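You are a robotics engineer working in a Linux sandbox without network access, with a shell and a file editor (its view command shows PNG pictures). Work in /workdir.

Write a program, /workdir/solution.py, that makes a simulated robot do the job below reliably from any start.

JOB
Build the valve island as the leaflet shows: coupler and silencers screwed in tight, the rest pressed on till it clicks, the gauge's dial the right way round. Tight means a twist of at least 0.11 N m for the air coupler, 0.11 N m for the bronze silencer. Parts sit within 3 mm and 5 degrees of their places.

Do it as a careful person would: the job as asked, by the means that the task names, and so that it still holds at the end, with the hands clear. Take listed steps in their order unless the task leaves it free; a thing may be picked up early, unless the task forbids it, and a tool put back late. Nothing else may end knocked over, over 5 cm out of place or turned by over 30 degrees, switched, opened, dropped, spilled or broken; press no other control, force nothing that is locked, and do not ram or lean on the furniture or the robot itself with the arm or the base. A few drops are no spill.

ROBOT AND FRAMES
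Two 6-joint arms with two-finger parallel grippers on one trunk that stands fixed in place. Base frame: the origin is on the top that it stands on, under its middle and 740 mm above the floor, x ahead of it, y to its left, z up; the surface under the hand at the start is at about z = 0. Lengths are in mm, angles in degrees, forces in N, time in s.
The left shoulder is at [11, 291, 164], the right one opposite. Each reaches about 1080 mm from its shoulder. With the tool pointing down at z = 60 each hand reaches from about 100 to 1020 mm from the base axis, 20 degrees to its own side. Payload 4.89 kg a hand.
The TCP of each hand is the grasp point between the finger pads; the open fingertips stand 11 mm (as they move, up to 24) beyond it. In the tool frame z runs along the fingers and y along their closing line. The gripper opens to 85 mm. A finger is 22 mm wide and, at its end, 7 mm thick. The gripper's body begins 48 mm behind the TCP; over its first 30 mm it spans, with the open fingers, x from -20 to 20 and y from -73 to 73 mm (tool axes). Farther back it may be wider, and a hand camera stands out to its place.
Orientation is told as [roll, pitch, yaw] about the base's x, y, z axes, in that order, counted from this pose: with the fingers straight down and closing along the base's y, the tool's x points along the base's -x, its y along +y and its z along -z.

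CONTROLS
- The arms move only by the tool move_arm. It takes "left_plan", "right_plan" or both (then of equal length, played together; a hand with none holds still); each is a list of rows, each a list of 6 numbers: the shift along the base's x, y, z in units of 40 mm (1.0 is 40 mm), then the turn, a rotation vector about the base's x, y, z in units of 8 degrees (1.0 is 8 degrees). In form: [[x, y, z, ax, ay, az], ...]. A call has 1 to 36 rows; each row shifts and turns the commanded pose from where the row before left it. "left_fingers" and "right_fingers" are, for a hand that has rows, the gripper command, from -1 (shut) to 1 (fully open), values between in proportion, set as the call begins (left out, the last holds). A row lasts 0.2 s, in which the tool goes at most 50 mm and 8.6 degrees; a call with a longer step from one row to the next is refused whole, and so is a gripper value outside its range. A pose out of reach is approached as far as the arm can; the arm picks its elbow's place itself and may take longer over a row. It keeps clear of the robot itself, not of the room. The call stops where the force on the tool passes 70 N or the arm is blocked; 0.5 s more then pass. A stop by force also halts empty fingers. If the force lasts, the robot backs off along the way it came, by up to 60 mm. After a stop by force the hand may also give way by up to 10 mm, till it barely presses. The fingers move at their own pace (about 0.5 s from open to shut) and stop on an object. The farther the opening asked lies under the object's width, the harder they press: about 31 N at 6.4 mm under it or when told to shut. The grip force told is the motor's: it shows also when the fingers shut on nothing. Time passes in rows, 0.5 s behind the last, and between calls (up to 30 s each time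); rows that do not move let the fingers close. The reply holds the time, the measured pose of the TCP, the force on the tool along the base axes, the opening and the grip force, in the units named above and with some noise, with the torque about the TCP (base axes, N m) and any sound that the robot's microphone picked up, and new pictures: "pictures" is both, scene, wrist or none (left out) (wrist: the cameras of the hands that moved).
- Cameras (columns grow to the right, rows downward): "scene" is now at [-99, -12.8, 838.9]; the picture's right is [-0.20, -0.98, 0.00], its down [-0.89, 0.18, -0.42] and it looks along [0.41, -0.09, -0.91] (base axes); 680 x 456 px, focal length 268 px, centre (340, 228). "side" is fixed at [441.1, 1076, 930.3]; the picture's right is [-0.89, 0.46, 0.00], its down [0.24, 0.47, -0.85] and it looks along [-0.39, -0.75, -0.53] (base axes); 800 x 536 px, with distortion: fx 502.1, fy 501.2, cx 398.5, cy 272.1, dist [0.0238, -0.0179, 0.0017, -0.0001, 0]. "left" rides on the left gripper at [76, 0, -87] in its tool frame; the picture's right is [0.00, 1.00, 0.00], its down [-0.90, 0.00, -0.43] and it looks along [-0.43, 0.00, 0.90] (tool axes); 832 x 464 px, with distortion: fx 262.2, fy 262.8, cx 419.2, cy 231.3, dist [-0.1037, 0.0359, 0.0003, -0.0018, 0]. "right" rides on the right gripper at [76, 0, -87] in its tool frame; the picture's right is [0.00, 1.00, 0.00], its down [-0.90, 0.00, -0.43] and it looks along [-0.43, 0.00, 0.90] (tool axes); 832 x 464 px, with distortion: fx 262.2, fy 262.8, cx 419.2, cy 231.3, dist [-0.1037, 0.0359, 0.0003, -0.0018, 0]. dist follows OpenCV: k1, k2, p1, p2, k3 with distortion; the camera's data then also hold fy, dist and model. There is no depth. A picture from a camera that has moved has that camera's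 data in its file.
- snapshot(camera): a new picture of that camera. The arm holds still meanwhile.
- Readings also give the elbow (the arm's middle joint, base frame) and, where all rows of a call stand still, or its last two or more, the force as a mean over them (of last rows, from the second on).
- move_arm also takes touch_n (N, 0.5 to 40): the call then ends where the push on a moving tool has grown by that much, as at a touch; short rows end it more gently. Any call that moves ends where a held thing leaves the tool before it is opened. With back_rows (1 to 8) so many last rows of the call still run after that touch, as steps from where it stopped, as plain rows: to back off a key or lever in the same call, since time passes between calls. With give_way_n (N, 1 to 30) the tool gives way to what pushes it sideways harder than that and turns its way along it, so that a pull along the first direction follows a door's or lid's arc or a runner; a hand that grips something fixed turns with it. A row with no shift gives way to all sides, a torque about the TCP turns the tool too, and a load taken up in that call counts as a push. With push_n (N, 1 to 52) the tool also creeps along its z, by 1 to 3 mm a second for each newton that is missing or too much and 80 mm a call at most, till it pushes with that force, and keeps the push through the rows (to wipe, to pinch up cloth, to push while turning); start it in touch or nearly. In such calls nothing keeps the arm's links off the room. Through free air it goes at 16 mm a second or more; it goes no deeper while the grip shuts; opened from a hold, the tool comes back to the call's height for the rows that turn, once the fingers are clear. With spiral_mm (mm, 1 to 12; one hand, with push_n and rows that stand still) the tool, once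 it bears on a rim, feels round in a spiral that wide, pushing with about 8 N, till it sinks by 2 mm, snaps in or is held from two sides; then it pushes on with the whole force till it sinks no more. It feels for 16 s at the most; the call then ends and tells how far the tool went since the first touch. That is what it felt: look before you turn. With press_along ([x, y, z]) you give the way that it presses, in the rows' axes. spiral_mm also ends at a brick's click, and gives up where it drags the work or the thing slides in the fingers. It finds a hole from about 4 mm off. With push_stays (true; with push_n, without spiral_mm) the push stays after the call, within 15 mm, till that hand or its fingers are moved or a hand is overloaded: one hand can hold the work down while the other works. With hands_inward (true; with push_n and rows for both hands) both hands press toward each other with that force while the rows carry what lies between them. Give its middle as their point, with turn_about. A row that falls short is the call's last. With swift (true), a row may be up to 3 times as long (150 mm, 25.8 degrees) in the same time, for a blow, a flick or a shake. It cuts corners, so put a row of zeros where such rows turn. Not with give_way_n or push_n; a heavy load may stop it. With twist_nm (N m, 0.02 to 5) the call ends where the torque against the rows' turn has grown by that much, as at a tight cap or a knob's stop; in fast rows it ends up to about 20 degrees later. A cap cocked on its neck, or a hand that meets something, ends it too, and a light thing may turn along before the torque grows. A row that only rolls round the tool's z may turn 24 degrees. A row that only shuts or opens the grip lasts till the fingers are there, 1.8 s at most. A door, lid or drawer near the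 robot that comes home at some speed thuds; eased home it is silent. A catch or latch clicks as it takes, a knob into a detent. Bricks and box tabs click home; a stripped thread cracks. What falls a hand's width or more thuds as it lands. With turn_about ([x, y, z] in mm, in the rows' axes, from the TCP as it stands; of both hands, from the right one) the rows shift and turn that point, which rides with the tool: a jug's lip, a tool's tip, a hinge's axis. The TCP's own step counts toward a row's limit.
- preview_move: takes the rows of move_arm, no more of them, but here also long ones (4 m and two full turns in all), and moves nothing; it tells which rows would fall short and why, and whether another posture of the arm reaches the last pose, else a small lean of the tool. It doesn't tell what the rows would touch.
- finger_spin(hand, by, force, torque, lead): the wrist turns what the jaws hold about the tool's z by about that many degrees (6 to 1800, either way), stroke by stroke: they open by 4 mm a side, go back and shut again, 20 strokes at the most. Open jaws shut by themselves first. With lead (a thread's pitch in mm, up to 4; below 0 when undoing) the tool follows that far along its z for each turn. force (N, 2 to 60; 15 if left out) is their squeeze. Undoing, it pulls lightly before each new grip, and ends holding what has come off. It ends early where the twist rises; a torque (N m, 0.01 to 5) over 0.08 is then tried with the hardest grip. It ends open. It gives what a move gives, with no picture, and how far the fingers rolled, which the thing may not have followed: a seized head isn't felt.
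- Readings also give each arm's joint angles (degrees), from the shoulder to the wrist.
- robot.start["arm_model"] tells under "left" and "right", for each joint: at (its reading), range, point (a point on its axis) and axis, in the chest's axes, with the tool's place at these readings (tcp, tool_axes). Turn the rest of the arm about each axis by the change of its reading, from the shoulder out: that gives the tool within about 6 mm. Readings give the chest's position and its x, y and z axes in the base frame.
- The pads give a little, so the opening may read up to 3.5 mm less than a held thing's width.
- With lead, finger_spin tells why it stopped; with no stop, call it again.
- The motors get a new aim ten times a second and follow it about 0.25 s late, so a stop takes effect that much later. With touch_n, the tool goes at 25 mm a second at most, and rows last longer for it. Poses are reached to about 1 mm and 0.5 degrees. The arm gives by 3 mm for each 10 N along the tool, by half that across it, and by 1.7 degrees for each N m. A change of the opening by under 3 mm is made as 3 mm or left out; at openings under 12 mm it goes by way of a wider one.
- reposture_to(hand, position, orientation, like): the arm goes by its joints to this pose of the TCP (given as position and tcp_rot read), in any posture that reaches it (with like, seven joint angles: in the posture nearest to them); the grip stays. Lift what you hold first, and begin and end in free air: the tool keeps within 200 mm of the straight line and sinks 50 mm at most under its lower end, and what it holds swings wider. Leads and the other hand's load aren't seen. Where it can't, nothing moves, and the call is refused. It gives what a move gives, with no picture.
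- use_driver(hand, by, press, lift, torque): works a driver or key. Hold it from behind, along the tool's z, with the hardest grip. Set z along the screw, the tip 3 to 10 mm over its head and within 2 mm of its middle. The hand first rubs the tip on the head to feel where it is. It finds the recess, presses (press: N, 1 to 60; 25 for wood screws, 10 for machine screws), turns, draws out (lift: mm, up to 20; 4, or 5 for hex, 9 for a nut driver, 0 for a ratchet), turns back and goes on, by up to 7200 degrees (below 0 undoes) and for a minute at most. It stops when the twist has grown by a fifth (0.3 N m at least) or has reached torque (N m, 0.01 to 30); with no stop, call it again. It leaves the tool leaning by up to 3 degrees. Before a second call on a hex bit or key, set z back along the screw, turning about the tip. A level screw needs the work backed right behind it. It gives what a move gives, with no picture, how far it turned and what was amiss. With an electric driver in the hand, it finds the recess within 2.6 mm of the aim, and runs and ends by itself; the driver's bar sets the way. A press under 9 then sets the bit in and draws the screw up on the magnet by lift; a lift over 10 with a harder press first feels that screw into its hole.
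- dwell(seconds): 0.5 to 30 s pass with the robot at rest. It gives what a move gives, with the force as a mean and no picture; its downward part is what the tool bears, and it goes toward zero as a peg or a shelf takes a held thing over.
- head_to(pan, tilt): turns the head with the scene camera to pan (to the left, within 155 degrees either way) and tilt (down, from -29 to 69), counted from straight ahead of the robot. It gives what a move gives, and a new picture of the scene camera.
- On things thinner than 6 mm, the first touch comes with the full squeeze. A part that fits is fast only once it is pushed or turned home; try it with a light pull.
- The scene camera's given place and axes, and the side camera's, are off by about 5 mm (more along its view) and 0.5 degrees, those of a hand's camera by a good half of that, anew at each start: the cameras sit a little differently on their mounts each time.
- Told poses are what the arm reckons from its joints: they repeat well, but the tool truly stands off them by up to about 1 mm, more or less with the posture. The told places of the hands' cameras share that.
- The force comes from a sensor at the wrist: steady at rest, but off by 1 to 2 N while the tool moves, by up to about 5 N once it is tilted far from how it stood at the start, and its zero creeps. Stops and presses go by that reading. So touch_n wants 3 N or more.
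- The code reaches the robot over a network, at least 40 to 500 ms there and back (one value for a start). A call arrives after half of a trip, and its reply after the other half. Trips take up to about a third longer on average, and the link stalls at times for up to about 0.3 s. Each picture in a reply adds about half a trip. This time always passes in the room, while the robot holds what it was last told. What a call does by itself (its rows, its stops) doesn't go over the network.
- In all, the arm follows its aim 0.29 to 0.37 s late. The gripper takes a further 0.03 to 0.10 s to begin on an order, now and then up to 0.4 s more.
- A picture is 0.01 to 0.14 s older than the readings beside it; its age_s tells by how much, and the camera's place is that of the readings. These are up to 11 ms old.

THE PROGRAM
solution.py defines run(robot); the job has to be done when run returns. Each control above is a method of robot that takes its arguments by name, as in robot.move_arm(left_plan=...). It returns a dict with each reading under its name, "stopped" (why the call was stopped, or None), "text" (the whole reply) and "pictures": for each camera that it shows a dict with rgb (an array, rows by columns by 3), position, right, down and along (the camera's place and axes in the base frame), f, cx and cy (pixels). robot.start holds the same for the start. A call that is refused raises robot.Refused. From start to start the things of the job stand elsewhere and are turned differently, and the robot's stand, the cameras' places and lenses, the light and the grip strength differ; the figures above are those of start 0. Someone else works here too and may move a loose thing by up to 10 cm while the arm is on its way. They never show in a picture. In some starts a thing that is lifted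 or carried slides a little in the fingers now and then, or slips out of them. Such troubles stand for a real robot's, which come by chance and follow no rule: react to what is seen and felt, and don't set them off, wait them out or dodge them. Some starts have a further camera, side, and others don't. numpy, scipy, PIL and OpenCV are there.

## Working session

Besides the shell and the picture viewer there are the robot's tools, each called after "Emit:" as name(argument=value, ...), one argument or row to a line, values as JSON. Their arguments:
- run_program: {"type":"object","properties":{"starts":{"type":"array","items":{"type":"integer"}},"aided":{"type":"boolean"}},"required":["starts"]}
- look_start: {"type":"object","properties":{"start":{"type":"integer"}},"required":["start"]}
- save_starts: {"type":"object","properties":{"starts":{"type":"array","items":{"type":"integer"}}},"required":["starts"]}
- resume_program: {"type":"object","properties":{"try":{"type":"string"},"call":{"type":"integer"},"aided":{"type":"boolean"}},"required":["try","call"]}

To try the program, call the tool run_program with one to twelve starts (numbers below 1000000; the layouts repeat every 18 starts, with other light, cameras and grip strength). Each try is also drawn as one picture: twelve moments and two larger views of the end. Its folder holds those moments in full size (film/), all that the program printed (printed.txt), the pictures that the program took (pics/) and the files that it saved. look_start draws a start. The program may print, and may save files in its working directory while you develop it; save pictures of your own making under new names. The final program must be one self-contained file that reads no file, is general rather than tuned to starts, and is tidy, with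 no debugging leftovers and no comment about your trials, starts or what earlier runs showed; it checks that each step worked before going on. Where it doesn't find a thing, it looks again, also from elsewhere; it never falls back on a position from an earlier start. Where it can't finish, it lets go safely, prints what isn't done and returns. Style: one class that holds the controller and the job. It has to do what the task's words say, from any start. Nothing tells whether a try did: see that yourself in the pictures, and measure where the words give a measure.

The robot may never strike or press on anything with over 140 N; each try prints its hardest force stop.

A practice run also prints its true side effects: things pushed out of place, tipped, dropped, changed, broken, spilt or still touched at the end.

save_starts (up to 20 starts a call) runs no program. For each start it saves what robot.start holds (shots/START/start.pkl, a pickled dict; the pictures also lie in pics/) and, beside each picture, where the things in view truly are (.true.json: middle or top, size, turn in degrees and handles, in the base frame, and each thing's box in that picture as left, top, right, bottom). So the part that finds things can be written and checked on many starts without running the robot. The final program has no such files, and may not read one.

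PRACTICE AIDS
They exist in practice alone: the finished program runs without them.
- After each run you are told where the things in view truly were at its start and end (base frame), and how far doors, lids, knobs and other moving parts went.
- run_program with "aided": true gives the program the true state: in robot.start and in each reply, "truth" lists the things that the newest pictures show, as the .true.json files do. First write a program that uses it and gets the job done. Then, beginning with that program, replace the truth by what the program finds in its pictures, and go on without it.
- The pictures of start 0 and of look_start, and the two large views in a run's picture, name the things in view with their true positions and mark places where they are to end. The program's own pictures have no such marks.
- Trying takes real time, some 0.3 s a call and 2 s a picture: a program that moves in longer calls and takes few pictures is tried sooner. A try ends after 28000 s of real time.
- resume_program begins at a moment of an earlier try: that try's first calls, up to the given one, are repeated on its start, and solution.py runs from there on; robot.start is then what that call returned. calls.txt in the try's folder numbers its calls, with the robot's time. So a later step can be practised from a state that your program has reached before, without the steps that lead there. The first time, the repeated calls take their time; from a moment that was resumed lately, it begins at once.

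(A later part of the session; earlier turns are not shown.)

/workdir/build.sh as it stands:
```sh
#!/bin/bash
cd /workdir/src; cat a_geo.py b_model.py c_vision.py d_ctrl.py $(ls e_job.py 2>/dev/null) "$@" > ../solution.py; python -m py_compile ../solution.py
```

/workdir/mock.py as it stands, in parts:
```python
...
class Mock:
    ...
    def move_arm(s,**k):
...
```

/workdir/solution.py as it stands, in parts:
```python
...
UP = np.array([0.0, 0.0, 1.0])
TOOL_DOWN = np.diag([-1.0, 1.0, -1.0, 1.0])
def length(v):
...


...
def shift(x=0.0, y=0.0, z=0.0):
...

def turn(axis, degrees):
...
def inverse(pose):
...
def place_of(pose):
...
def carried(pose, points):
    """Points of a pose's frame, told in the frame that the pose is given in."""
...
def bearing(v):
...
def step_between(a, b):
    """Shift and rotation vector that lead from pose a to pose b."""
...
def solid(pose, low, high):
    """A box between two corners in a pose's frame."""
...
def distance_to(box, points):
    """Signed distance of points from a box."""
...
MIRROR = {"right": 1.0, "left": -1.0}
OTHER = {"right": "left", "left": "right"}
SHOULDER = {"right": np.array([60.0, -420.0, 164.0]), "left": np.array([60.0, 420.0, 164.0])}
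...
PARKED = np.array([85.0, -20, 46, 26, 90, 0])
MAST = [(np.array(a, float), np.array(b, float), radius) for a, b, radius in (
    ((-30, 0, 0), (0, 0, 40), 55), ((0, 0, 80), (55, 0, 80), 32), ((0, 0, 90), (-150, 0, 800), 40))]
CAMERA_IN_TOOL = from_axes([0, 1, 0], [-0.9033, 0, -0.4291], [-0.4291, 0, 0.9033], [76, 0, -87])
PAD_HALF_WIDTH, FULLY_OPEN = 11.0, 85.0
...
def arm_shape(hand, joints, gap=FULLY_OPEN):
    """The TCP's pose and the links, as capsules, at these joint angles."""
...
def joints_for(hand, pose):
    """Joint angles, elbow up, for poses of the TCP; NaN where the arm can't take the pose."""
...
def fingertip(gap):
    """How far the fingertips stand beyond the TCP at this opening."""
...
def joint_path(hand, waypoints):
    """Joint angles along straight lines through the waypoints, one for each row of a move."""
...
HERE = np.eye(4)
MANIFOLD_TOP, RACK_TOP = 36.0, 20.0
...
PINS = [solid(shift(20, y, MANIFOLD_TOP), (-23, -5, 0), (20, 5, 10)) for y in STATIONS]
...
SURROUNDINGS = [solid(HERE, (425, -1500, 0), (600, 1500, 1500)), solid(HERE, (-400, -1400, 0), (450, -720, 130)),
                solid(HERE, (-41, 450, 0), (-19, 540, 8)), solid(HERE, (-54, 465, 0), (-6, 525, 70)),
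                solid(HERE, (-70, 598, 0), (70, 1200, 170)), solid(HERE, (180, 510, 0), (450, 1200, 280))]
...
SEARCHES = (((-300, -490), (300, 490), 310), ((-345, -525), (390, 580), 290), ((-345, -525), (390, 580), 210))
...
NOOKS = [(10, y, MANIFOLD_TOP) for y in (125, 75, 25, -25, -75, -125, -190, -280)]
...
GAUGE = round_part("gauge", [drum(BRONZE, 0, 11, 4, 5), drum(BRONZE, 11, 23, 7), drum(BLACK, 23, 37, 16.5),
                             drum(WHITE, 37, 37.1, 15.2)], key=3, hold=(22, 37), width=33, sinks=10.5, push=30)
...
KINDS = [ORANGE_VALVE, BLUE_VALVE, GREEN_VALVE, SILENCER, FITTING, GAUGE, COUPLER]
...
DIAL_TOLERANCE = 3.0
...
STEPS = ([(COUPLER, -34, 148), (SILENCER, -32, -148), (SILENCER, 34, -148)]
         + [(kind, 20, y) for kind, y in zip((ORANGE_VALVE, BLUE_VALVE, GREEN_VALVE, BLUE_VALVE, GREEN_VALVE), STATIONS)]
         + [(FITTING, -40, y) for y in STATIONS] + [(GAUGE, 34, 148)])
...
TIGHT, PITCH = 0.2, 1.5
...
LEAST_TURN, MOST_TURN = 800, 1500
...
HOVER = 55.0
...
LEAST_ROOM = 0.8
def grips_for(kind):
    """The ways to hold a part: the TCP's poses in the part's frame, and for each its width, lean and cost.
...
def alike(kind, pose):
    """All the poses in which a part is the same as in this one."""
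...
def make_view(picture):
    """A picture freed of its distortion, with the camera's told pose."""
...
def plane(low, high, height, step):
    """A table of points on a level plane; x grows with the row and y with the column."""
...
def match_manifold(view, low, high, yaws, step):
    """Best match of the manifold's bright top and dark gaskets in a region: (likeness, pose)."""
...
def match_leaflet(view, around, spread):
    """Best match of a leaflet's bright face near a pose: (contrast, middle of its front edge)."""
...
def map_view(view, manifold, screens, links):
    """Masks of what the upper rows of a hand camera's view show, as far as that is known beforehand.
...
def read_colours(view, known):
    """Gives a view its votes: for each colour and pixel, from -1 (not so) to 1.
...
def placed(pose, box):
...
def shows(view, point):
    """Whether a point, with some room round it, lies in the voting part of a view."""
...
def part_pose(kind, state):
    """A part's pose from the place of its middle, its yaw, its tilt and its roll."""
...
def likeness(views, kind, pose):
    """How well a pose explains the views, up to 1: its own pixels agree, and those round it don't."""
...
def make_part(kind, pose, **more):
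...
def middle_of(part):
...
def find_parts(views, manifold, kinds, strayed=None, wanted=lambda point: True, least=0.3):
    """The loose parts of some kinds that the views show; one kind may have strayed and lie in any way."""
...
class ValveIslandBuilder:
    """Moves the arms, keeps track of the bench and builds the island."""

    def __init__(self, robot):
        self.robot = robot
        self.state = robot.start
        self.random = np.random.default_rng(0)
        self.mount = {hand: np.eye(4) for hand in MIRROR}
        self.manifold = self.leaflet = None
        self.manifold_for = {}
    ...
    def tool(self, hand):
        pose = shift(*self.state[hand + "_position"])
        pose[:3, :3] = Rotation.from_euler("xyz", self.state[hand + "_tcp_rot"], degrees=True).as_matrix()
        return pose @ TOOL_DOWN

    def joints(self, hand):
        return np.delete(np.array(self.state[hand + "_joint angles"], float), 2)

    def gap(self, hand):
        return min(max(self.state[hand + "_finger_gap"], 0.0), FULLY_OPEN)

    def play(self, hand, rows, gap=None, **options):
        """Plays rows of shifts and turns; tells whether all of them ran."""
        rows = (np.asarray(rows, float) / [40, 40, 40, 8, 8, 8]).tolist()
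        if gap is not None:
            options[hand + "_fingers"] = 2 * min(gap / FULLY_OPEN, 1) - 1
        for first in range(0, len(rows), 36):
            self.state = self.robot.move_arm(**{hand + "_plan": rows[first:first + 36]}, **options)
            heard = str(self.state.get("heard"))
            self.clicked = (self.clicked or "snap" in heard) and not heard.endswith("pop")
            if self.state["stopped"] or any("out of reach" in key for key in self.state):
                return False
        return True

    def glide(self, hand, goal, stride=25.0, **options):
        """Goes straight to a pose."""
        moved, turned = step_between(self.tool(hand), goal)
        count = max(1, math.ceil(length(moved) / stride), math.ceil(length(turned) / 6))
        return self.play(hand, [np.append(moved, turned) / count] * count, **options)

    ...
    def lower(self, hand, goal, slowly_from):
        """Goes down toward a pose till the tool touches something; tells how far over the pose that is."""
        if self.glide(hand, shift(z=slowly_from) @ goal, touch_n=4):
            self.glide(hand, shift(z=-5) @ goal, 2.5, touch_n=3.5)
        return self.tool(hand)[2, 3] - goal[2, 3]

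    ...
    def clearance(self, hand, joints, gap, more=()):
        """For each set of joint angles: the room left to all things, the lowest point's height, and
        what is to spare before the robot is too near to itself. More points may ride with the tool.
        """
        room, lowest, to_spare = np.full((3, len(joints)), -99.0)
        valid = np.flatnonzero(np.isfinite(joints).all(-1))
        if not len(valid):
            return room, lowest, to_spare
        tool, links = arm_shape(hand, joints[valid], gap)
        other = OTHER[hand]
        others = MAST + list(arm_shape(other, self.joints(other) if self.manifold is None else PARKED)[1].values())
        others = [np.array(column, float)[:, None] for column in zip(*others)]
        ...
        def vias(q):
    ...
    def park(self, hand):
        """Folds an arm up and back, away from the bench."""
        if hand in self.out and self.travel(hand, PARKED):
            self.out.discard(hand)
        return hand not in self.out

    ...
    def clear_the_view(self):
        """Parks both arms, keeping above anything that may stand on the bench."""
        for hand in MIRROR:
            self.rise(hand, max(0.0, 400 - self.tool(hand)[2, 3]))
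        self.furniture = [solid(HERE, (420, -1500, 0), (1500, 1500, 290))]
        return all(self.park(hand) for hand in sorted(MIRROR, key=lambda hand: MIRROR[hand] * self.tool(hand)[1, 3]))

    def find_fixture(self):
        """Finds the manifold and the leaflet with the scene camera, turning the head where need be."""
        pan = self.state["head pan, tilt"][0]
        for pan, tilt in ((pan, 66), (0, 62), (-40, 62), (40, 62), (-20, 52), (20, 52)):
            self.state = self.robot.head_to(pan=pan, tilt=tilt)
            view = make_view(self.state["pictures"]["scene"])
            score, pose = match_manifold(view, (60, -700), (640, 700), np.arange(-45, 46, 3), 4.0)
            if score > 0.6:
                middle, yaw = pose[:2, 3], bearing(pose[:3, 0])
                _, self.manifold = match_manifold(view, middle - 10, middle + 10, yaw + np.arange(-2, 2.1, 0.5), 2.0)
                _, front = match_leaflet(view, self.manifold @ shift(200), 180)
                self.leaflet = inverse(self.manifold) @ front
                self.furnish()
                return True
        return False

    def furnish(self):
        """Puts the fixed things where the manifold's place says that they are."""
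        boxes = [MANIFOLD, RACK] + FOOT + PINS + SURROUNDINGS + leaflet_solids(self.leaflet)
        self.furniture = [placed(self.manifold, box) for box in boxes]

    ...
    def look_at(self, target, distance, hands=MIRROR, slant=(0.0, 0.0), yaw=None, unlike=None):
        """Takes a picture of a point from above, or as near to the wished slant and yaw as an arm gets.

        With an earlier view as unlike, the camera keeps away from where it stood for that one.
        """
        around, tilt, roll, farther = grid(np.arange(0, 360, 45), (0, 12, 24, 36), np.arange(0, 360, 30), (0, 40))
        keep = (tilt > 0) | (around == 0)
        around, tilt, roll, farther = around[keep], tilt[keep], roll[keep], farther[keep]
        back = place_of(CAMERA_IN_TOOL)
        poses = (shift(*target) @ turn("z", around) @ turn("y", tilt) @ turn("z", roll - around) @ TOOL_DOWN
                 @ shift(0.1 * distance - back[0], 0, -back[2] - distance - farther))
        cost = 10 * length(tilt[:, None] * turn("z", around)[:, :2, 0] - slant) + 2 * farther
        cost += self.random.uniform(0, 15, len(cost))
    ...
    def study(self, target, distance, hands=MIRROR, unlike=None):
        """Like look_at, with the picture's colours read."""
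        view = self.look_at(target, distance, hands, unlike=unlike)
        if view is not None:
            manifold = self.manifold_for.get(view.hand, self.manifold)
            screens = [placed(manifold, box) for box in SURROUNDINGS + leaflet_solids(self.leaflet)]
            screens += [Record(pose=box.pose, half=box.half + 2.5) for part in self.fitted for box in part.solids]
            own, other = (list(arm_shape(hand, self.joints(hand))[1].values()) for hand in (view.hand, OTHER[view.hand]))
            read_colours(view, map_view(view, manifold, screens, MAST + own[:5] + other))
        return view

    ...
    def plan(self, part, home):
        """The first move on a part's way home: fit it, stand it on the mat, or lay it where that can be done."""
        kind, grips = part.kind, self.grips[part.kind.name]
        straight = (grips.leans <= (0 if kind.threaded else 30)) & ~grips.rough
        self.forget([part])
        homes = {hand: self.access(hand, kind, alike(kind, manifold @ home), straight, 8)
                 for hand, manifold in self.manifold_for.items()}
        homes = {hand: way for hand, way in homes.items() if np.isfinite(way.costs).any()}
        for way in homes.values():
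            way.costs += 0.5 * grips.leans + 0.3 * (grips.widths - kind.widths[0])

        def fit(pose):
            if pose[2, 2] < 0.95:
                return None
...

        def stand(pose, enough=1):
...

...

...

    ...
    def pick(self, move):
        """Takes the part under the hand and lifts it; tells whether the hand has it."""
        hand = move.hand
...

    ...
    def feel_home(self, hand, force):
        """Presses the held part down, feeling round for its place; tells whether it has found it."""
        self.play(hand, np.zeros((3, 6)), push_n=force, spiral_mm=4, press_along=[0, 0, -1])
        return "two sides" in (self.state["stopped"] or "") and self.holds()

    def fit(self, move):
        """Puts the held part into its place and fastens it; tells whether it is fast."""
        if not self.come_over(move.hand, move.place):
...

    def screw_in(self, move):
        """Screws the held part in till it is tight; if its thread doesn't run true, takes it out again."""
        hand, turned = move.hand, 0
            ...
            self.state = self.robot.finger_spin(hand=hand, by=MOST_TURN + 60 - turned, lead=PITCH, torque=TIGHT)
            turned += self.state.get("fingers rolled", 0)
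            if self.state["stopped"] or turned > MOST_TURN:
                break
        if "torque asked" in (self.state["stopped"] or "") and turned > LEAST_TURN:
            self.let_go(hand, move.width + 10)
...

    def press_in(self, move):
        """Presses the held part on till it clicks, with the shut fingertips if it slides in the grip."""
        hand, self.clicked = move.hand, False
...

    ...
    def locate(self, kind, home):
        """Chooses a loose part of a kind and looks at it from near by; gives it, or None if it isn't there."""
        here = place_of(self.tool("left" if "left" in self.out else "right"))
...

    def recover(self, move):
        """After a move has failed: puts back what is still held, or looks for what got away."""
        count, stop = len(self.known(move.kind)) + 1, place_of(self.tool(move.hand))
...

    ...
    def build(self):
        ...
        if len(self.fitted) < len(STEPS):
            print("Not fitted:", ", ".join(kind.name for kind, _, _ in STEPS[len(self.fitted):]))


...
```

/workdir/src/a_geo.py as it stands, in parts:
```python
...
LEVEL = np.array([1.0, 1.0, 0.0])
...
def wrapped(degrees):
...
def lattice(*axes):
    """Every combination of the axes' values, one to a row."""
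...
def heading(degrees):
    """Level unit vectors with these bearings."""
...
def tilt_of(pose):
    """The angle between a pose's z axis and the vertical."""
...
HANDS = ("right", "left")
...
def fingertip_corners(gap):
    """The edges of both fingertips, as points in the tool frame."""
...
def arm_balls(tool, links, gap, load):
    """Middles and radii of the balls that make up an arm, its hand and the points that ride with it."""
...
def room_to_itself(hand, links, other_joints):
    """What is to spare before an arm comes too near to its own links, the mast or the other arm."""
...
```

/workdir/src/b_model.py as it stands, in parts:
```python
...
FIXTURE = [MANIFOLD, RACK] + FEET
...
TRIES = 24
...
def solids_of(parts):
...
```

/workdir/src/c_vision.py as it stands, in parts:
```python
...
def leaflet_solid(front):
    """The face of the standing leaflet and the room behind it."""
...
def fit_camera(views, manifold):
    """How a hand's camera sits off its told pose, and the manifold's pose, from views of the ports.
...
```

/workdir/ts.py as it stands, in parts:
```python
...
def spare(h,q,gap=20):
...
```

```bash
cd /workdir; cat > src/d_ctrl.py <<'EOF'
# ----------------------------------------------------------------------------------------------------
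# The controller and the job
# ----------------------------------------------------------------------------------------------------

class ValveIslandBuilder:
    """Moves the arms, keeps track of the bench and builds the island."""

    def __init__(self, robot):
        self.robot = robot
        self.state = robot.start
        self.random = np.random.default_rng(0)
        self.grips = {kind.name: grips_for(kind) for kind in KINDS}
        # For each hand: how its camera sits off the told pose, and where that arm has the manifold.
        self.mount = {hand: HERE for hand in HANDS}
        self.manifold_for = {}
        self.manifold = self.leaflet = None
        self.furniture, self.loose, self.fitted = [], [], []
        # The hands that aren't parked, and the move whose part is in a hand.
        self.out = set(HANDS)
        self.held = None
        self.clicked = False
        # The kind of part that was last searched for.
        self.strayed = None
        self.least_room = LEAST_ROOM
        # For each hand and kind of part: what its grips cost on top for having failed in this step.
        self.doubts = defaultdict(float)

    # ----- readings and plain moves -----

    def tool(self, hand):
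        pose = shift(*self.state[hand + "_position"])
        pose[:3, :3] = Rotation.from_euler("xyz", self.state[hand + "_tcp_rot"], degrees=True).as_matrix()
        return pose @ TOOL_DOWN

    def joints(self, hand):
        return np.delete(np.array(self.state[hand + "_joint angles"], float), 2)

    def gap(self, hand):
        return min(max(self.state[hand + "_finger_gap"], 0.0), FULLY_OPEN)

    def stopped_by(self, reason):
        return reason in (self.state["stopped"] or "")

    def play(self, hand, rows, gap=None, **options):
        """Plays rows of shifts and turns; tells whether all of them ran."""
        rows = (np.asarray(rows, float) / [40, 40, 40, 8, 8, 8]).tolist()
        if gap is not None:
            options[hand + "_fingers"] = 2 * min(gap / FULLY_OPEN, 1) - 1
        for first in range(0, len(rows), 36):
            self.state = self.robot.move_arm(**{hand + "_plan": rows[first:first + 36]}, **options)
            heard = str(self.state.get("heard"))
            self.clicked = (self.clicked or "snap" in heard) and not heard.endswith("pop")
            if self.state["stopped"] or any("out of reach" in key for key in self.state):
                return False
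        return True

    def glide(self, hand, goal, stride=25.0, **options):
        """Goes straight to a pose."""
        moved, turned = step_between(self.tool(hand), goal)
        count = max(1, math.ceil(length(moved) / stride), math.ceil(length(turned) / 6))
        return self.play(hand, [np.append(moved, turned) / count] * count, **options)

    def rise(self, hand, height):
        return self.glide(hand, shift(z=height) @ self.tool(hand))

    def lower(self, hand, goal, slowly_from):
        """Goes down toward a pose till the tool touches something; tells how far over the pose that is."""
        if self.glide(hand, shift(z=slowly_from) @ goal, touch_n=4):
            self.glide(hand, shift(z=-5) @ goal, 2.5, touch_n=3.5)
        return self.tool(hand)[2, 3] - goal[2, 3]

    def set_fingers(self, hand, gap):
        self.play(hand, np.zeros((2, 6)), gap=gap)

    # ----- keeping clear of things -----

    def obstacles(self):
        return self.furniture + solids_of(self.loose + self.fitted)

    def clearance(self, hand, joints, gap, load=()):
        """For each set of joint angles: the room left to all things, the lowest point's height, and
        what is to spare before the robot is too near to itself. The load's points ride with the tool.
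        """
        room, lowest, to_spare = np.full((3, len(joints)), -99.0)
        valid = np.flatnonzero(np.isfinite(joints).all(-1))
        if len(valid):
            other_joints = self.joints(OTHER[hand]) if self.manifold is None else PARKED
            to_spare[valid] = room_to_itself(hand, arm_shape(hand, joints[valid], gap)[1], other_joints)
        free = to_spare > -10
        if free.any():
            middles, radii = arm_balls(*arm_shape(hand, joints[free], gap), gap, load)
            lows, highs = (middles - radii[:, None]).min(1), (middles + radii[:, None]).max(1)
            bottoms, nearest = middles[..., 2] - radii, np.full(middles.shape[:2], 20.0)
            for box in self.obstacles():
                reach = np.abs(box.pose[:3, :3]) @ box.half + 20
                low, high = place_of(box.pose) - reach, place_of(box.pose) + reach
                postures = np.flatnonzero(((lows < high) & (highs > low)).all(1))
                posture, ball = np.nonzero(bottoms[postures] < high[2])
                near = postures[posture], ball
                nearest[near] = np.minimum(nearest[near], distance_to([box], middles[near]) - radii[ball])
            room[free], lowest[free] = nearest.min(1), bottoms.min(1)
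        return room, lowest, to_spare

    def route(self, hand, goal, gap):
        """The shortest free way to the goal's joint angles among some by way of raised poses, or None."""
        start, known = self.joints(hand), {}
        load = () if self.held is None else carried(inverse(self.held.grip), self.held.kind.points)
        room, lowest, to_spare = np.min(self.clearance(hand, np.array([start, goal]), gap, load), 1)
        needed = np.clip([0.7 * room, lowest - 12, to_spare - 3], [1, 1, -5], [14, 75, 3])

        def is_free(a, b):
            key = (a.tobytes(), b.tobytes())
            if a is not b and key not in known:
                joints = np.linspace(a, b, 4 * len(joint_path(hand, [a, b])))
                free = (np.transpose(self.clearance(hand, joints, gap, load)) >= needed).all(1)
                # A way that begins too near to something only has to get clear and stay so.
                known[key] = free[min(np.argmax(free), 7) if a is start else 0:].all()
            return a is b or known[key]

        ways = [(start, a, b, goal) for a, b in itertools.product(vias(hand, start), vias(hand, goal))]
        ways.sort(key=lambda way: length(np.diff(way, axis=0) * [1, 1, 1, 0.4, 0.4, 0.3]).sum())
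        for way in ways:
            if all(is_free(way[k], way[k + 1]) for k in (0, 2, 1)):
                return [start] + [b for a, b in zip(way, way[1:]) if a is not b]
        return None

    def travel(self, hand, goal, gap=None):
        """Takes an arm through free air to the goal's joint angles; tells whether it got there."""
        if goal is not PARKED and not self.park(OTHER[hand]):
            return False
        for _ in range(2):
            way = self.route(hand, goal, self.gap(hand) if gap is None else gap)
            if way is None:
                return False
            poses, _ = arm_shape(hand, joint_path(hand, way))
            self.out.add(hand)
            self.play(hand, np.concatenate(step_between(poses[:-1], poses[1:]), -1), gap=gap)
            if self.held is not None and not self.holds():
                return False
            if np.abs(self.joints(hand) - goal).max() < 4:
                return True
        return False

    def park(self, hand):
        """Folds an arm up and back, away from the bench."""
        if hand in self.out and self.travel(hand, PARKED):
            self.out.discard(hand)
        return hand not in self.out

    def effort(self, hand, joints):
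        """How far an arm has to go to each set of joint angles, a change of arms included."""
        if hand not in self.out:
            return 260 + 0.3 * np.abs(joints[..., 5])
        return length((joints - self.joints(hand)) * [1, 1, 1, 0.5, 0.5, 0.5])

    # ----- finding the fixture -----

    def clear_the_view(self):
        """Parks both arms, keeping above anything that may stand on the bench."""
        for hand in HANDS:
            self.rise(hand, max(0.0, 400 - self.tool(hand)[2, 3]))
        self.furniture = [solid(HERE, (420, -1500, 0), (1500, 1500, 290))]
        outer_first = sorted(HANDS, key=lambda hand: MIRROR[hand] * self.tool(hand)[1, 3])
        return all(self.park(hand) for hand in outer_first)

    def find_fixture(self):
        """Finds the manifold and the leaflet with the scene camera, turning the head where need be."""
        first_pan = self.state["head pan, tilt"][0]
        for pan, tilt in ((first_pan, 66), (0, 62), (-40, 62), (40, 62), (-20, 52), (20, 52)):
            self.state = self.robot.head_to(pan=pan, tilt=tilt)
            view = make_view(self.state["pictures"]["scene"])
            score, pose = match_manifold(view, (60, -700), (640, 700), np.arange(-45, 46, 3), 4.0)
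            if score > 0.6:
                middle, yaws = pose[:2, 3], bearing(pose[:3, 0]) + np.arange(-2, 2.1, 0.5)
                _, self.manifold = match_manifold(view, middle - 10, middle + 10, yaws, 2.0)
                front = match_leaflet(view, self.manifold @ shift(200))
                self.leaflet = leaflet_solid(inverse(self.manifold) @ front)
                self.furnish()
                return True
        return False

    def furnish(self):
        """Puts the fixed things where the manifold's place says that they are."""
        self.furniture = placed(self.manifold, FIXTURE + PINS + SURROUNDINGS + [self.leaflet])

    def snapshot(self, hand):
        view = make_view(self.robot.snapshot(camera=hand)["pictures"][hand])
        view.pose, view.hand = view.told @ self.mount[hand], hand
        return view

    def look_at(self, target, distance, hands=HANDS, slant=(0.0, 0.0), yaw=None, unlike=None):
        """Takes a picture of a point from above, or as near to the wished slant and yaw as an arm gets.

        With an earlier view as unlike, the camera keeps away from where it stood for that one.
        """
        stances = lattice(np.arange(0, 360, 45), (0, 12, 24, 36), np.arange(0, 360, 30), (0, 40))
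        around, tilt, roll, farther = stances[(stances[:, 1] > 0) | (stances[:, 0] == 0)].T
        camera = place_of(CAMERA_IN_TOOL)
        poses = shift(*target) @ turn("z", around) @ turn("y", tilt) @ turn("z", roll - around) @ TOOL_DOWN
        poses = poses @ shift(0.1 * distance - camera[0], 0, -camera[2] - distance - farther)
        costs = 10 * length(tilt[:, None] * heading(around)[:, :2] - slant) + 2 * farther
        costs += self.random.uniform(0, 15, len(costs))
        if yaw is not None:
            costs += 2 * np.abs(wrapped(roll - yaw))
        if unlike is not None:
            apart = length((place_of(poses @ CAMERA_IN_TOOL) - place_of(unlike.pose)) * LEVEL)
            costs += 15 * np.maximum(70 - apart, 0)
        choices = []
        for hand in hands:
            joints = joints_for(hand, poses)
            reached = np.isfinite(joints).all(1)
            totals = costs[reached] + 0.6 * self.effort(hand, joints[reached])
            choices += zip(totals, itertools.repeat(hand), joints[reached])
        choices.sort(key=lambda choice: choice[0])
        for first in range(0, len(choices), 40):
            _, arms, goals = zip(*choices[first:first + 40])
            room = {hand: np.min(self.clearance(hand, np.array(goals), FULLY_OPEN), 0) for hand in set(arms)}
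            for k in [k for k, hand in enumerate(arms) if room[hand][k] > 14][:2]:
                if self.travel(arms[k], goals[k], FULLY_OPEN):
                    return self.snapshot(arms[k])
        return None

    def calibrate(self, hand):
        """Finds how a hand's camera sits and where that arm has the manifold; tells whether it has."""
        views = []
        for along, distance, slant, yaw in (
                (0, 250, (0, 0), 0), (90, 170, (0, 0), 0), (70, 200, (0, 24), 90),
                (0, 220, (-24, 0), 180), (-70, 200, (0, -24), -90), (-90, 170, (0, 0), 0)):
            target = place_of(self.manifold @ shift(-10, along, MANIFOLD_TOP))
            views.append(self.look_at(target, distance, [hand], slant, yaw))
        fit = fit_camera([view for view in views if view is not None], self.manifold)
        if fit is not None:
            self.mount[hand], self.manifold = fit
            self.manifold_for[hand] = self.manifold
            self.furnish()
        return fit is not None

    # ----- finding the parts -----

    def known(self, kind):
        return [part for part in self.loose if part.kind is kind]

    def forget(self, parts):
        self.loose = [part for part in self.loose if all(part is not other for other in parts)]

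    def study(self, target, distance, hands=HANDS, unlike=None):
        """Like look_at, with the picture's colours read."""
        view = self.look_at(target, distance, hands, unlike=unlike)
        if view is not None:
            manifold = self.manifold_for.get(view.hand, self.manifold)
            screens = placed(manifold, SURROUNDINGS + [self.leaflet])
            screens += placed(HERE, solids_of(self.fitted), 2.5)
            links = {hand: list(arm_shape(hand, self.joints(hand))[1].values()) for hand in HANDS}
            in_view = MAST + links[view.hand][:5] + links[OTHER[view.hand]]
            read_colours(view, map_view(view, manifold, screens, in_view))
        return view

    def take_stock(self, views, wanted=lambda point: True, least=0.3):
        """Brings the list of loose parts up to date with what the views show; gives the parts found."""
        def is_gone(part):
            seeing = [view for view in views if shows(view, middle_of(part))]
            return seeing and wanted(middle_of(part)) and likeness(seeing, part.kind, part.pose) < -0.1

        self.forget([part for part in self.loose if is_gone(part)])
        kinds = [kind for kind in KINDS if any(kind is step[0] for step in STEPS[len(self.fitted):])]
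        manifold = self.manifold_for.get(views[0].hand, self.manifold)
        found = find_parts(views, manifold, kinds, self.strayed, wanted, least)
        self.forget([part for part in self.loose if distance_to(solids_of(found), middle_of(part)) < 3])
        self.loose += found
        return found

    def survey(self, low, high, distance):
        """Looks over a stretch of the bench, told in the manifold's frame, and takes stock."""
        cells = plane(low, high, 0, 45).reshape(-1, 3) + self.random.uniform(0, 20, 3) * LEVEL
        unseen = carried(self.manifold, cells[distance_to([self.leaflet], cells) > 15])
        for base in (0 * UP, *SHOULDER.values()):
            unseen = unseen[length((unseen - base) * LEVEL) > 75]
        side, views = -1 if "right" in self.out else 1, []
        while len(unseen):
            # Strip by strip, beginning on the side of the arm that is out.
            last = place_of(views[-1].pose) if views else 0 * UP
            first = unseen[np.argmax(side * unseen[:, 1] // 200 * 1000 - length(unseen - last))]
            view = self.study(unseen[length(unseen - first) < 0.6 * distance].mean(0), distance)
            done = length(unseen - first) < 1
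            if view is not None:
                views.append(view)
                near = length(unseen - place_of(view.pose)) < 1.35 * distance
                done |= near & [shows(view, cell) for cell in unseen]
            if done.sum() < 4:
                done |= length(unseen - first) < 100
            unseen = unseen[~done]
        return self.take_stock(views) if views else []

    def inspect(self, point, hands=HANDS, distance=175):
        """Takes stock round a point from two near views."""
        point = point * LEVEL + UP * max(point[2] - 15, 0)
        first = self.study(point, distance, hands) or self.study(point, distance)
        if first is None:
            return []
        second = self.study(point, distance, [first.hand], unlike=first)
        views = [first] if second is None else [first, second]
        return self.take_stock(views, lambda other: length(other - point) < distance - 25, 0.42)

    def search(self, kind, count, likely=()):
        """Looks round some likely points, then over ever more of the bench, till so many parts are known."""
        looks = [partial(self.inspect, point * LEVEL, distance=260) for point in likely]
        looks += [partial(self.survey, *SEARCHES[0])]
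        looks += [partial(self.inspect, point, distance=200) for point in carried(self.manifold, NOOKS)]
        looks += [partial(self.survey, *region) for region in SEARCHES[1:]]
        for look_round in looks:
            if len(self.known(kind)) < count:
                self.strayed = kind
                look_round()

    def locate(self, kind, home):
        """Chooses a loose part of a kind and looks at it from near by; gives it, or None if it isn't there."""
        here = place_of(self.tool("left" if "left" in self.out else "right"))

        def trouble(part):
            doubt = -3 * min(part.likeness, 0.55) + self.random.uniform(0, 0.1)
            return length(middle_of(part) - here) / 500 - part.pose[2, 2] / 2 + doubt

        def distance(part):
            return length(middle_of(part) - middle_of(chosen))

        chosen = min(self.known(kind), key=trouble)
        move = self.plan(chosen, home)
        found = self.inspect(middle_of(chosen), [move.hand] if move else HANDS)
        found = [part for part in found if part.kind is kind and distance(part) < 45]
        chosen.likeness = min(chosen.likeness, 0.55) - 0.13
        if found or chosen.likeness < 0.2:
            self.forget([chosen])
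        return min(found, key=distance, default=None)
EOF
cat > src/e_job.py <<'EOF'

    # ----- planning -----

    def access(self, hand, kind, poses, chosen, spare):
        """For each chosen grip on a part in one of the poses: the cost of the best way, and the tool's pose.

        The fingers come straight down, open by so much to spare.
        """
        grips = self.grips[kind.name]
        tools = poses[:, None] @ grips.poses
        lean, askew = 180 - tilt_of(tools), np.abs(tools[..., 2, 1])
        costs = np.full(lean.shape, np.inf)
        for width in np.unique(grips.widths[chosen]):
            where = np.flatnonzero(chosen & (grips.widths == width) & (lean < 63) & (askew < 0.4))
            some = tools.reshape(-1, 4, 4)[where]
            low, high = joints_for(hand, some), joints_for(hand, shift(z=HOVER) @ some)
            reached = np.abs(high - low).max(1) < 40
            where, low, high = where[reached], low[reached], high[reached]
            gap = min(width + spare, FULLY_OPEN)
            room, lowest, to_spare = self.clearance(hand, low, gap, fingertip_corners(width))
            free = (room > self.least_room) & (lowest > 1) & (to_spare > 0)
            room_above, _, to_spare_above = self.clearance(hand, high[free], gap)
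            to_spare[free] = np.minimum(to_spare[free], to_spare_above)
            free[free] = (room_above > 3) & (to_spare_above > 0)
            cramped = np.maximum(5 - room, 0) + np.maximum(12 - to_spare, 0)
            costs.flat[where[free]] = (5 * cramped + 0.03 * self.effort(hand, high))[free]
        costs += (lean / 14) ** 2 + 60 * askew + self.random.uniform(0, 2, costs.shape)
        return Record(costs=costs.min(0), tools=tools[costs.argmin(0), np.arange(len(grips.poses))])

    def picks(self, hand, kind, pose, chosen):
        """Like access, for taking a part: with the fingers well open or, where there is no room, barely."""
        grips = self.grips[kind.name]
        wide = self.access(hand, kind, alike(kind, pose), chosen, 15)
        narrow = self.access(hand, kind, alike(kind, pose), chosen & (wide.costs.min() > 25), 6)
        tight = narrow.costs + 12 < wide.costs
        costs = np.where(tight, narrow.costs + 12, wide.costs) + grips.costs + self.doubts[hand, kind.name]
        return Record(costs=costs, gaps=grips.widths + np.where(tight, 6, 15),
                      tools=np.where(tight[:, None, None], narrow.tools, wide.tools))

    def best_move(self, kind, picks, places, final):
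        """The cheapest move, given each hand's ways to take a part and to place it; or None."""
        grips, moves = self.grips[kind.name], []
        for hand, place in places.items():
            pick = picks[hand]
            k = (pick.costs + place.costs).argmin()
            moves.append(Record(kind=kind, hand=hand, final=final, cost=pick.costs[k] + place.costs[k],
                                grip=grips.poses[k], width=grips.widths[k], lean=grips.leans[k],
                                gap=pick.gaps[k], pick=pick.tools[k], place=place.tools[k]))
        return min((move for move in moves if move.cost < np.inf), key=lambda move: move.cost, default=None)

    def free_spots(self, start, end):
        """Places on the mat with room round them, and their costs; the handiest between two points first."""
        spots = carried(self.manifold, plane((-260, -450), (280, 430), 0, 40).reshape(-1, 3))
        room = distance_to(self.obstacles(), spots + 10 * UP)
        for base, radius in ((0 * UP, 90), (SHOULDER["left"], 110), (SHOULDER["right"], 110)):
            room = np.minimum(room, length((spots - base) * LEVEL) - radius)
        costs = 0.05 * length(spots - start) + 0.03 * length(spots - end) + 0.4 * np.maximum(85 - room, 0)
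        costs += self.random.uniform(0, 3, len(spots))
        chosen = []
        for k in np.argsort(costs):
            if room[k] > 48 and all(length(spots[k] - spot) > 50 + 1.5 * len(chosen) for spot, _ in chosen):
                chosen.append((spots[k], costs[k]))
        return chosen

    def plan_rest(self, kind, pose, rests, chosen, home, then, enough):
        """The best of enough moves to a free spot, in one of some sets of poses, where a further plan goes on.

        That plan is made by then, from the part's pose at the spot.
        """
        picks = {hand: self.picks(hand, kind, pose, chosen) for hand in HANDS}
        cheap = {hand: way.costs < np.sort(way.costs)[16] for hand, way in picks.items()}
        cheap = {hand: grips for hand, grips in cheap.items() if grips.any()}
        spots = self.free_spots(place_of(pose), place_of(self.manifold @ home)) if cheap else []
        moves = []
        for (spot, cost), rest in itertools.product(spots, rests):
            places = {hand: self.access(hand, kind, shift(*spot) @ rest, cheap[hand], 8) for hand in cheap}
            move = self.best_move(kind, picks, places, False)
            following = move and then(move.place @ inverse(move.grip))
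            if following:
                move.cost += cost + following.cost
                moves.append(move)
            if len(moves) == enough:
                break
        return min(moves, key=lambda move: move.cost, default=None)

    def plan_laying(self, kind, pose, home, then, most_tilt=180, enough=1):
        """Like plan_rest, for laying a part down in any way, if possible with the same side up."""
        rests = [part_pose(kind, np.array([0, 0, height, bearing(pose[:3, 2]), tilt, roll]))
                 for look in kind.looks for tilt, roll, height in look.rests if tilt <= most_tilt]
        rests.sort(key=lambda rest: -rest[2, :3] @ pose[2, :3])
        rests = [turn("z", quarter + np.arange(-30, 31, 30)) @ rest
                 for rest in rests[:3] for quarter in (0, 90, -90, 180)]
        return self.plan_rest(kind, pose, rests, self.grips[kind.name].leans >= 0, home, then, enough)

    def plan(self, part, home):
        """The first move on a part's way home: fit it, stand it on the mat, or lay it where that can be done."""
        kind, grips = part.kind, self.grips[part.kind.name]
        straight = (grips.leans <= (0 if kind.threaded else 30)) & ~grips.rough
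        self.forget([part])
        homes = {hand: self.access(hand, kind, alike(kind, manifold @ home), straight, 8)
                 for hand, manifold in self.manifold_for.items()}
        homes = {hand: way for hand, way in homes.items() if np.isfinite(way.costs).any()}
        for way in homes.values():
            way.costs += 0.5 * grips.leans + 0.3 * (grips.widths - kind.widths[0])

        def fit(pose):
            if pose[2, 2] < 0.95:
                return None
            picks = {hand: self.picks(hand, kind, pose, np.isfinite(homes[hand].costs)) for hand in homes}
            return self.best_move(kind, picks, homes, True)

        def stand(pose, enough=1):
            rests = [turn("z", np.arange(0, 360, 20))]
            return self.plan_rest(kind, pose, rests, (grips.leans < 63) & ~grips.rough, home, fit, enough)

        def lay(pose, enough=1):
            return self.plan_laying(kind, pose, home, stand, 90, enough)

        move = None
        if homes:
            move = fit(part.pose) or stand(part.pose, 3) or lay(part.pose, 2)
            move = move or self.plan_laying(kind, part.pose, home, lay)
        self.loose.append(part)
        return move

    def plan_clearing(self, part, home):
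        """A move that takes a loose part's neighbour out of the way, and that neighbour; or two Nones."""
        for other in sorted(self.loose, key=lambda other: length(middle_of(other) - middle_of(part))):
            if other is not part and distance_to(other.solids, middle_of(part)) < 55:
                self.forget([other])
                move = self.plan_laying(other.kind, other.pose, home, lambda pose: Record(cost=0), enough=2)
                self.loose.append(other)
                if move:
                    return move, other
        return None, None

    # ----- handling a part -----

    def holds(self):
        return self.held is not None and -6 < self.gap(self.held.hand) - self.held.width < 4.5

    def come_over(self, hand, pose, gap=None):
        return self.travel(hand, joints_for(hand, shift(z=HOVER) @ pose), gap)

    def let_go(self, hand, gap):
        self.held = None
        self.set_fingers(hand, gap)
        self.rise(hand, HOVER)

    def get_rid_of_load(self):
        """Sets what is still held down on whatever lies under it."""
        if self.holds():
            hand = self.held.hand
            self.lower(hand, shift(z=30 - self.tool(hand)[2, 3]) @ self.tool(hand), 20)
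            self.let_go(hand, self.held.width + 8)
        self.held = None

    def pick(self, move):
        """Takes the part under the hand and lifts it; tells whether the hand has it."""
        hand = move.hand
        if self.glide(hand, move.pick, touch_n=6):
            if length(place_of(self.tool(hand) - move.pick)) > 0.8:
                self.glide(hand, move.pick)
            self.set_fingers(hand, 0)
            self.held = move
            if self.holds():
                self.rise(hand, HOVER)
                return self.holds()
        self.let_go(hand, move.gap)
        return False

    def put_down(self, move, pose, highest=9):
        """Sets the held part down with the tool at a pose; tells whether that worked."""
        if not self.come_over(move.hand, pose):
            return False
        if self.lower(move.hand, pose, 9) > highest or not self.holds():
            self.glide(move.hand, shift(z=HOVER) @ pose)
            return False
        self.let_go(move.hand, move.width + 8)
        self.loose.append(make_part(move.kind, pose @ inverse(move.grip), likeness=1.0))
        return True

    def fit(self, move):
        """Puts the held part into its place and fastens it; tells whether it is fast."""
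        if not self.come_over(move.hand, move.place):
            return False
        fasten = self.screw_in if move.kind.threaded else self.press_in
        if self.lower(move.hand, move.place, 17) < 17 and self.holds() and fasten(move):
            return True
        self.glide(move.hand, shift(z=HOVER) @ move.place)
        return False

    def feel_home(self, hand, force):
        """Presses the held part down, feeling round for its place; tells whether it has found it."""
        self.play(hand, np.zeros((3, 6)), push_n=force, spiral_mm=4, press_along=[0, 0, -1])
        return self.stopped_by("two sides") and self.holds()

    def screw_in(self, move):
        """Screws the held part in till it is tight; if its thread doesn't run true, takes it out again."""
        hand, turned = move.hand, 0
        if not self.feel_home(hand, move.kind.push):
            return False
        for _ in range(12):
            self.state = self.robot.finger_spin(hand=hand, by=MOST_TURN + 60 - turned, lead=PITCH,
                                                torque=TIGHT)
            turned += self.state.get("fingers rolled", 0)
            if self.state["stopped"] or turned > MOST_TURN:
                break
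        if self.stopped_by("torque asked") and turned > LEAST_TURN:
            self.let_go(hand, move.width + 10)
            return True
        self.state = self.robot.finger_spin(hand=hand, by=-min(turned + 180, 1800), lead=-PITCH)
        self.set_fingers(hand, 0)
        return False

    def press_in(self, move):
        """Presses the held part on till it clicks, with the shut fingertips if it slides in the grip."""
        hand, self.clicked = move.hand, False
        for force in range(move.kind.push, 47, 8):
            if not self.clicked and self.holds():
                self.feel_home(hand, force)
        if not self.clicked and self.tool(hand)[2, 3] > move.place[2, 3] + 3:
            return False
        self.let_go(hand, move.width + 8)
        crown = place_of(move.place @ inverse(move.grip) @ shift(*move.kind.crown))
        on_top = shift(*crown - place_of(move.place)) @ move.place @ shift(z=-fingertip(0))
        for force in (40, 50):
            if not self.clicked:
                self.glide(hand, shift(z=15) @ on_top, gap=0)
                if self.lower(hand, on_top, 10) > -4:
                    self.play(hand, np.zeros((5, 6)), push_n=force, press_along=[0, 0, -1])
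                self.rise(hand, HOVER)
        return self.clicked

    def dial_is_right(self, home):
        """Tells whether the gauge stands the right way round in its port; if not, it counts as loose."""
        gauge_at_home = make_part(GAUGE, self.manifold @ home, likeness=1.0)
        self.loose.append(gauge_at_home)
        for part in self.inspect(middle_of(gauge_at_home)):
            moved, turned = step_between(gauge_at_home.pose, part.pose)
            if part.kind is GAUGE and length(moved) < 3 and length(turned) < DIAL_TOLERANCE:
                self.forget([part])
                return True
        return False

    def recover(self, move):
        """After a move has failed: puts back what is still held, or looks for what got away."""
        count, stop = len(self.known(move.kind)) + 1, place_of(self.tool(move.hand))
        grips = self.grips[move.kind.name]
        same = (grips.leans == move.lean) & (grips.widths == move.width)
        self.doubts[move.hand, move.kind.name] += 4.0 * same
        if self.holds() and self.put_down(move, move.pick, HOVER):
            self.inspect(stop * LEVEL, distance=220)
        self.get_rid_of_load()
        self.search(move.kind, count, [(stop + place_of(move.pick)) / 2, stop, place_of(move.pick)])

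    # ----- the job -----

    def do_step(self, kind, home):
        """Fits one part, with as many moves and new tries as that takes; tells whether it is done."""
        self.least_room = LEAST_ROOM
        self.doubts.clear()
        for _ in range(TRIES):
            self.search(kind, 1)
            if not self.known(kind):
                return False
            part = self.locate(kind, home)
            if part is None:
                continue
            move = self.plan(part, home)
            if move is None:
                move, part = self.plan_clearing(part, home)
            if move is None:
                self.least_room = max(self.least_room - 1, -4)
            elif self.come_over(move.hand, move.pick, move.gap):
                self.forget([part])
                moved = self.pick(move) and (self.fit(move) if move.final else self.put_down(move, move.place))
                if not moved:
                    self.recover(move)
                elif move.final and (kind is not GAUGE or self.dial_is_right(home)):
                    self.fitted.append(make_part(kind, self.manifold @ home))
                    return True
        return False

    def assemble(self):
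        """Finds everything and takes the leaflet's steps in their order, as far as they work."""
        if not (self.clear_the_view() and self.find_fixture()):
            return
        for hand in ("left", "right"):
            if not self.calibrate(hand):
                self.calibrate(hand)
        self.survey(*SEARCHES[0])
        for kind, x, y in STEPS:
            if not self.do_step(kind, shift(x, y, MANIFOLD_TOP - kind.sinks)):
                return

    def build(self):
        """Does the job, takes the hands clear and says what is left undone."""
        try:
            self.assemble()
        except self.robot.Refused as refusal:
            print("The robot refused a call:", refusal)
        self.get_rid_of_load()
        for hand in HANDS:
            self.park(hand)
        if len(self.fitted) < len(STEPS):
            print("Not fitted:", ", ".join(kind.name for kind, _, _ in STEPS[len(self.fitted):]))


def run(robot):
    ValveIslandBuilder(robot).build()
EOF
./build.sh; awk 'length>110{print NR": "length": "$0}' solution.py; wc -l solution.py; cat t4.py; cat tp.py | head -40
```

```text
1272: 111:         """Chooses a loose part of a kind and looks at it from near by; gives it, or None if it isn't there."""
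1355: 111:         """The best of enough moves to a free spot, in one of some sets of poses, where a further plan goes on.
1385: 113:         """The first move on a part's way home: fit it, stand it on the mat, or lay it where that can be done."""
1566: 111:                 moved = self.pick(move) and (self.fit(move) if move.final else self.put_down(move, move.place))
1600 solution.py
from data import *
import sys,time
np.set_printoptions(suppress=True,precision=1,linewidth=200)
def prep(d,l):
    M=d['man'][l['hand']]; scr=[placed(M,b) for b in SURROUNDINGS+leaflet_solids(d['leaflet'])]
    links=MAST+[c for h in MIRROR for n,c in arm_shape(h,l['joints'][h])[1].items() if h!=l['hand'] or n in('column','shoulder','upper arm','elbow','forearm')]
    read_colours(l['view'],map_view(l['view'],M,scr,links)); return l['view']
def mid(p): return carried(p.pose,[[0,0,p.kind.height/2]])[0]
def tilt(p): return np.degrees(np.arccos(np.clip(p.pose[2,2],-1,1)))
def same(p,t): return all(w in t['name'] for w in p.kind.name.split())
def draw(v,p,r=50,z=2):
    im=v.rgb.copy(); c=mid(p); im=crop(v,c,r,z); u=pixels(v,c)
    for pc in p.kind.pieces:
        h=cv2.convexHull(np.round(16*((pixels(v,carried(p.pose,pc.points))-u)*z+r*z)).astype('i4')); cv2.polylines(im,[h],True,(255,0,255),1,cv2.LINE_AA,4)
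    return im
if __name__=='__main__':
  for s in map(int,sys.argv[1:]):
    d=load(s); t0=time.time(); M=d['man']['right']
    V=[prep(d,l) for l in d['log'] if l['tag']=='survey']; t1=time.time()
    P=find_parts(V,M,KINDS); print('start',s,len(P),round(t1-t0,1),round(time.time()-t1,1))
    used=[]; txt=[]
    for t in d['things']:
        c=[p for p in P if same(p,t) and length(mid(p)-t['centre'])<15]
        if not c: print('   MISSED',t['name'],t['centre'],t['tilt']); continue
        p=c[0]; used.append(id(p)); e=length(mid(p)-t['centre'])
        txt.append('%s %.2f'%(p.kind.name[:3],p.likeness))
        if e>3 or abs(tilt(p)-t['tilt'])>6: print('   off',t['name'],t['centre'],t['tilt'],mid(p),round(tilt(p)),round(p.likeness,2))
    print('  min',min(txt,key=lambda t:t[-4:]))
    for p in P:
        if id(p) not in used: print('   FALSE',p.kind.name,mid(p),mid(p)[:2]-M[:2,3],round(tilt(p)),round(p.likeness,2))
for f in 'src/a_geo src/b_model src/c_vision'.split(): exec(open(f'{f}.py').read())
exec(open('src/d_ctrl.py').read()+open('src/e_job.py').read()); exec(open('mock.py').read())
import time,sys,pickle
np.set_printoptions(suppress=True,precision=0,linewidth=200)
def setup(s):
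    m=Mock(s); b=ValveIslandBuilder(m); b.clear_the_view()
    L=[x for x in geo.truth(s) if x['name']=='leaflet'][0]
    b.manifold=shift(*MAN[s]); b.leaflet=inverse(b.manifold)@shift(*L['centre'][:2])@turn('z',L['yaw']+90)@shift(-96); b.furnish()
    b.manifold_for={h:b.manifold for h in MIRROR}; return m,b
FAILS=[]
_route=ValveIslandBuilder.route
def route(self,hand,goal,gap):
    w=_route(self,hand,goal,gap)
    if w is None: pickle.dump(dict(hand=hand,goal=goal,gap=gap,state=self.state,held=self.held,loose=self.loose,fitted=self.fitted,furn=self.furniture,man=self.manifold),open('fails/%d.pkl'%(time.time()*1000),'wb'))
    return w
ValveIslandBuilder.route=route
def job(b,m,verbose=True):
    bad=0; out=[]
    for kind,x,y in STEPS:
        home=shift(x,y,36-kind.sinks); txt=kind.name[:3]
        for k in range(4):
            parts=[p for p in b.loose if p.kind is kind]
            if not parts: txt+=' none'; break
            p=max(parts,key=lambda p:p.pose[2,2]) if k==0 else parts[-1]; t=time.time(); mv=b.plan(p,home); dt=time.time()-t
            if mv is None:
                mv,o=b.plan_clearing(p,home)
                if mv: txt+=' CLEAR'; b.forget([o]); b.loose.insert(0,make_part(o.kind,mv.place@inverse(mv.grip))); mv=b.plan(p,home)
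            while mv is None and b.least_room>-2: b.least_room-=1; txt+=' DARE'; mv=b.plan(p,home)
            b.least_room=LEAST_ROOM
            if mv is None: txt+=' NOPLAN %s tilt %.0f (%.0fs)'%(middle_of(p),np.degrees(np.arccos(p.pose[2,2])),dt); bad+=1; b.forget([p]); break
            lean=lambda T:np.degrees(np.arccos(np.clip(-T[2,2],-1,1)))
            txt+=' %s%.0f>%.0f%s'%(mv.hand[0],lean(mv.pick),lean(mv.place),'!' if mv.gap-mv.width<10 else '')+(' c%.0f'%mv.cost if mv.cost>90 else '')+(' (%.0fs)'%dt if dt>3 else '')
            ok=b.come_over(mv.hand,mv.pick,mv.gap); b.forget([p]); b.held=mv; b.holds=lambda:True
            ok2=b.come_over(mv.hand,mv.place); b.held=None
            if not(ok and ok2): txt+=' NOROUTE%d%d'%(ok,ok2); bad+=1
            if mv.final: b.fitted.append(make_part(kind,b.manifold@home)); break
            b.loose.append(make_part(kind,mv.place@inverse(mv.grip)))
        out.append(txt)
    return bad,out
if __name__=='__main__':
```

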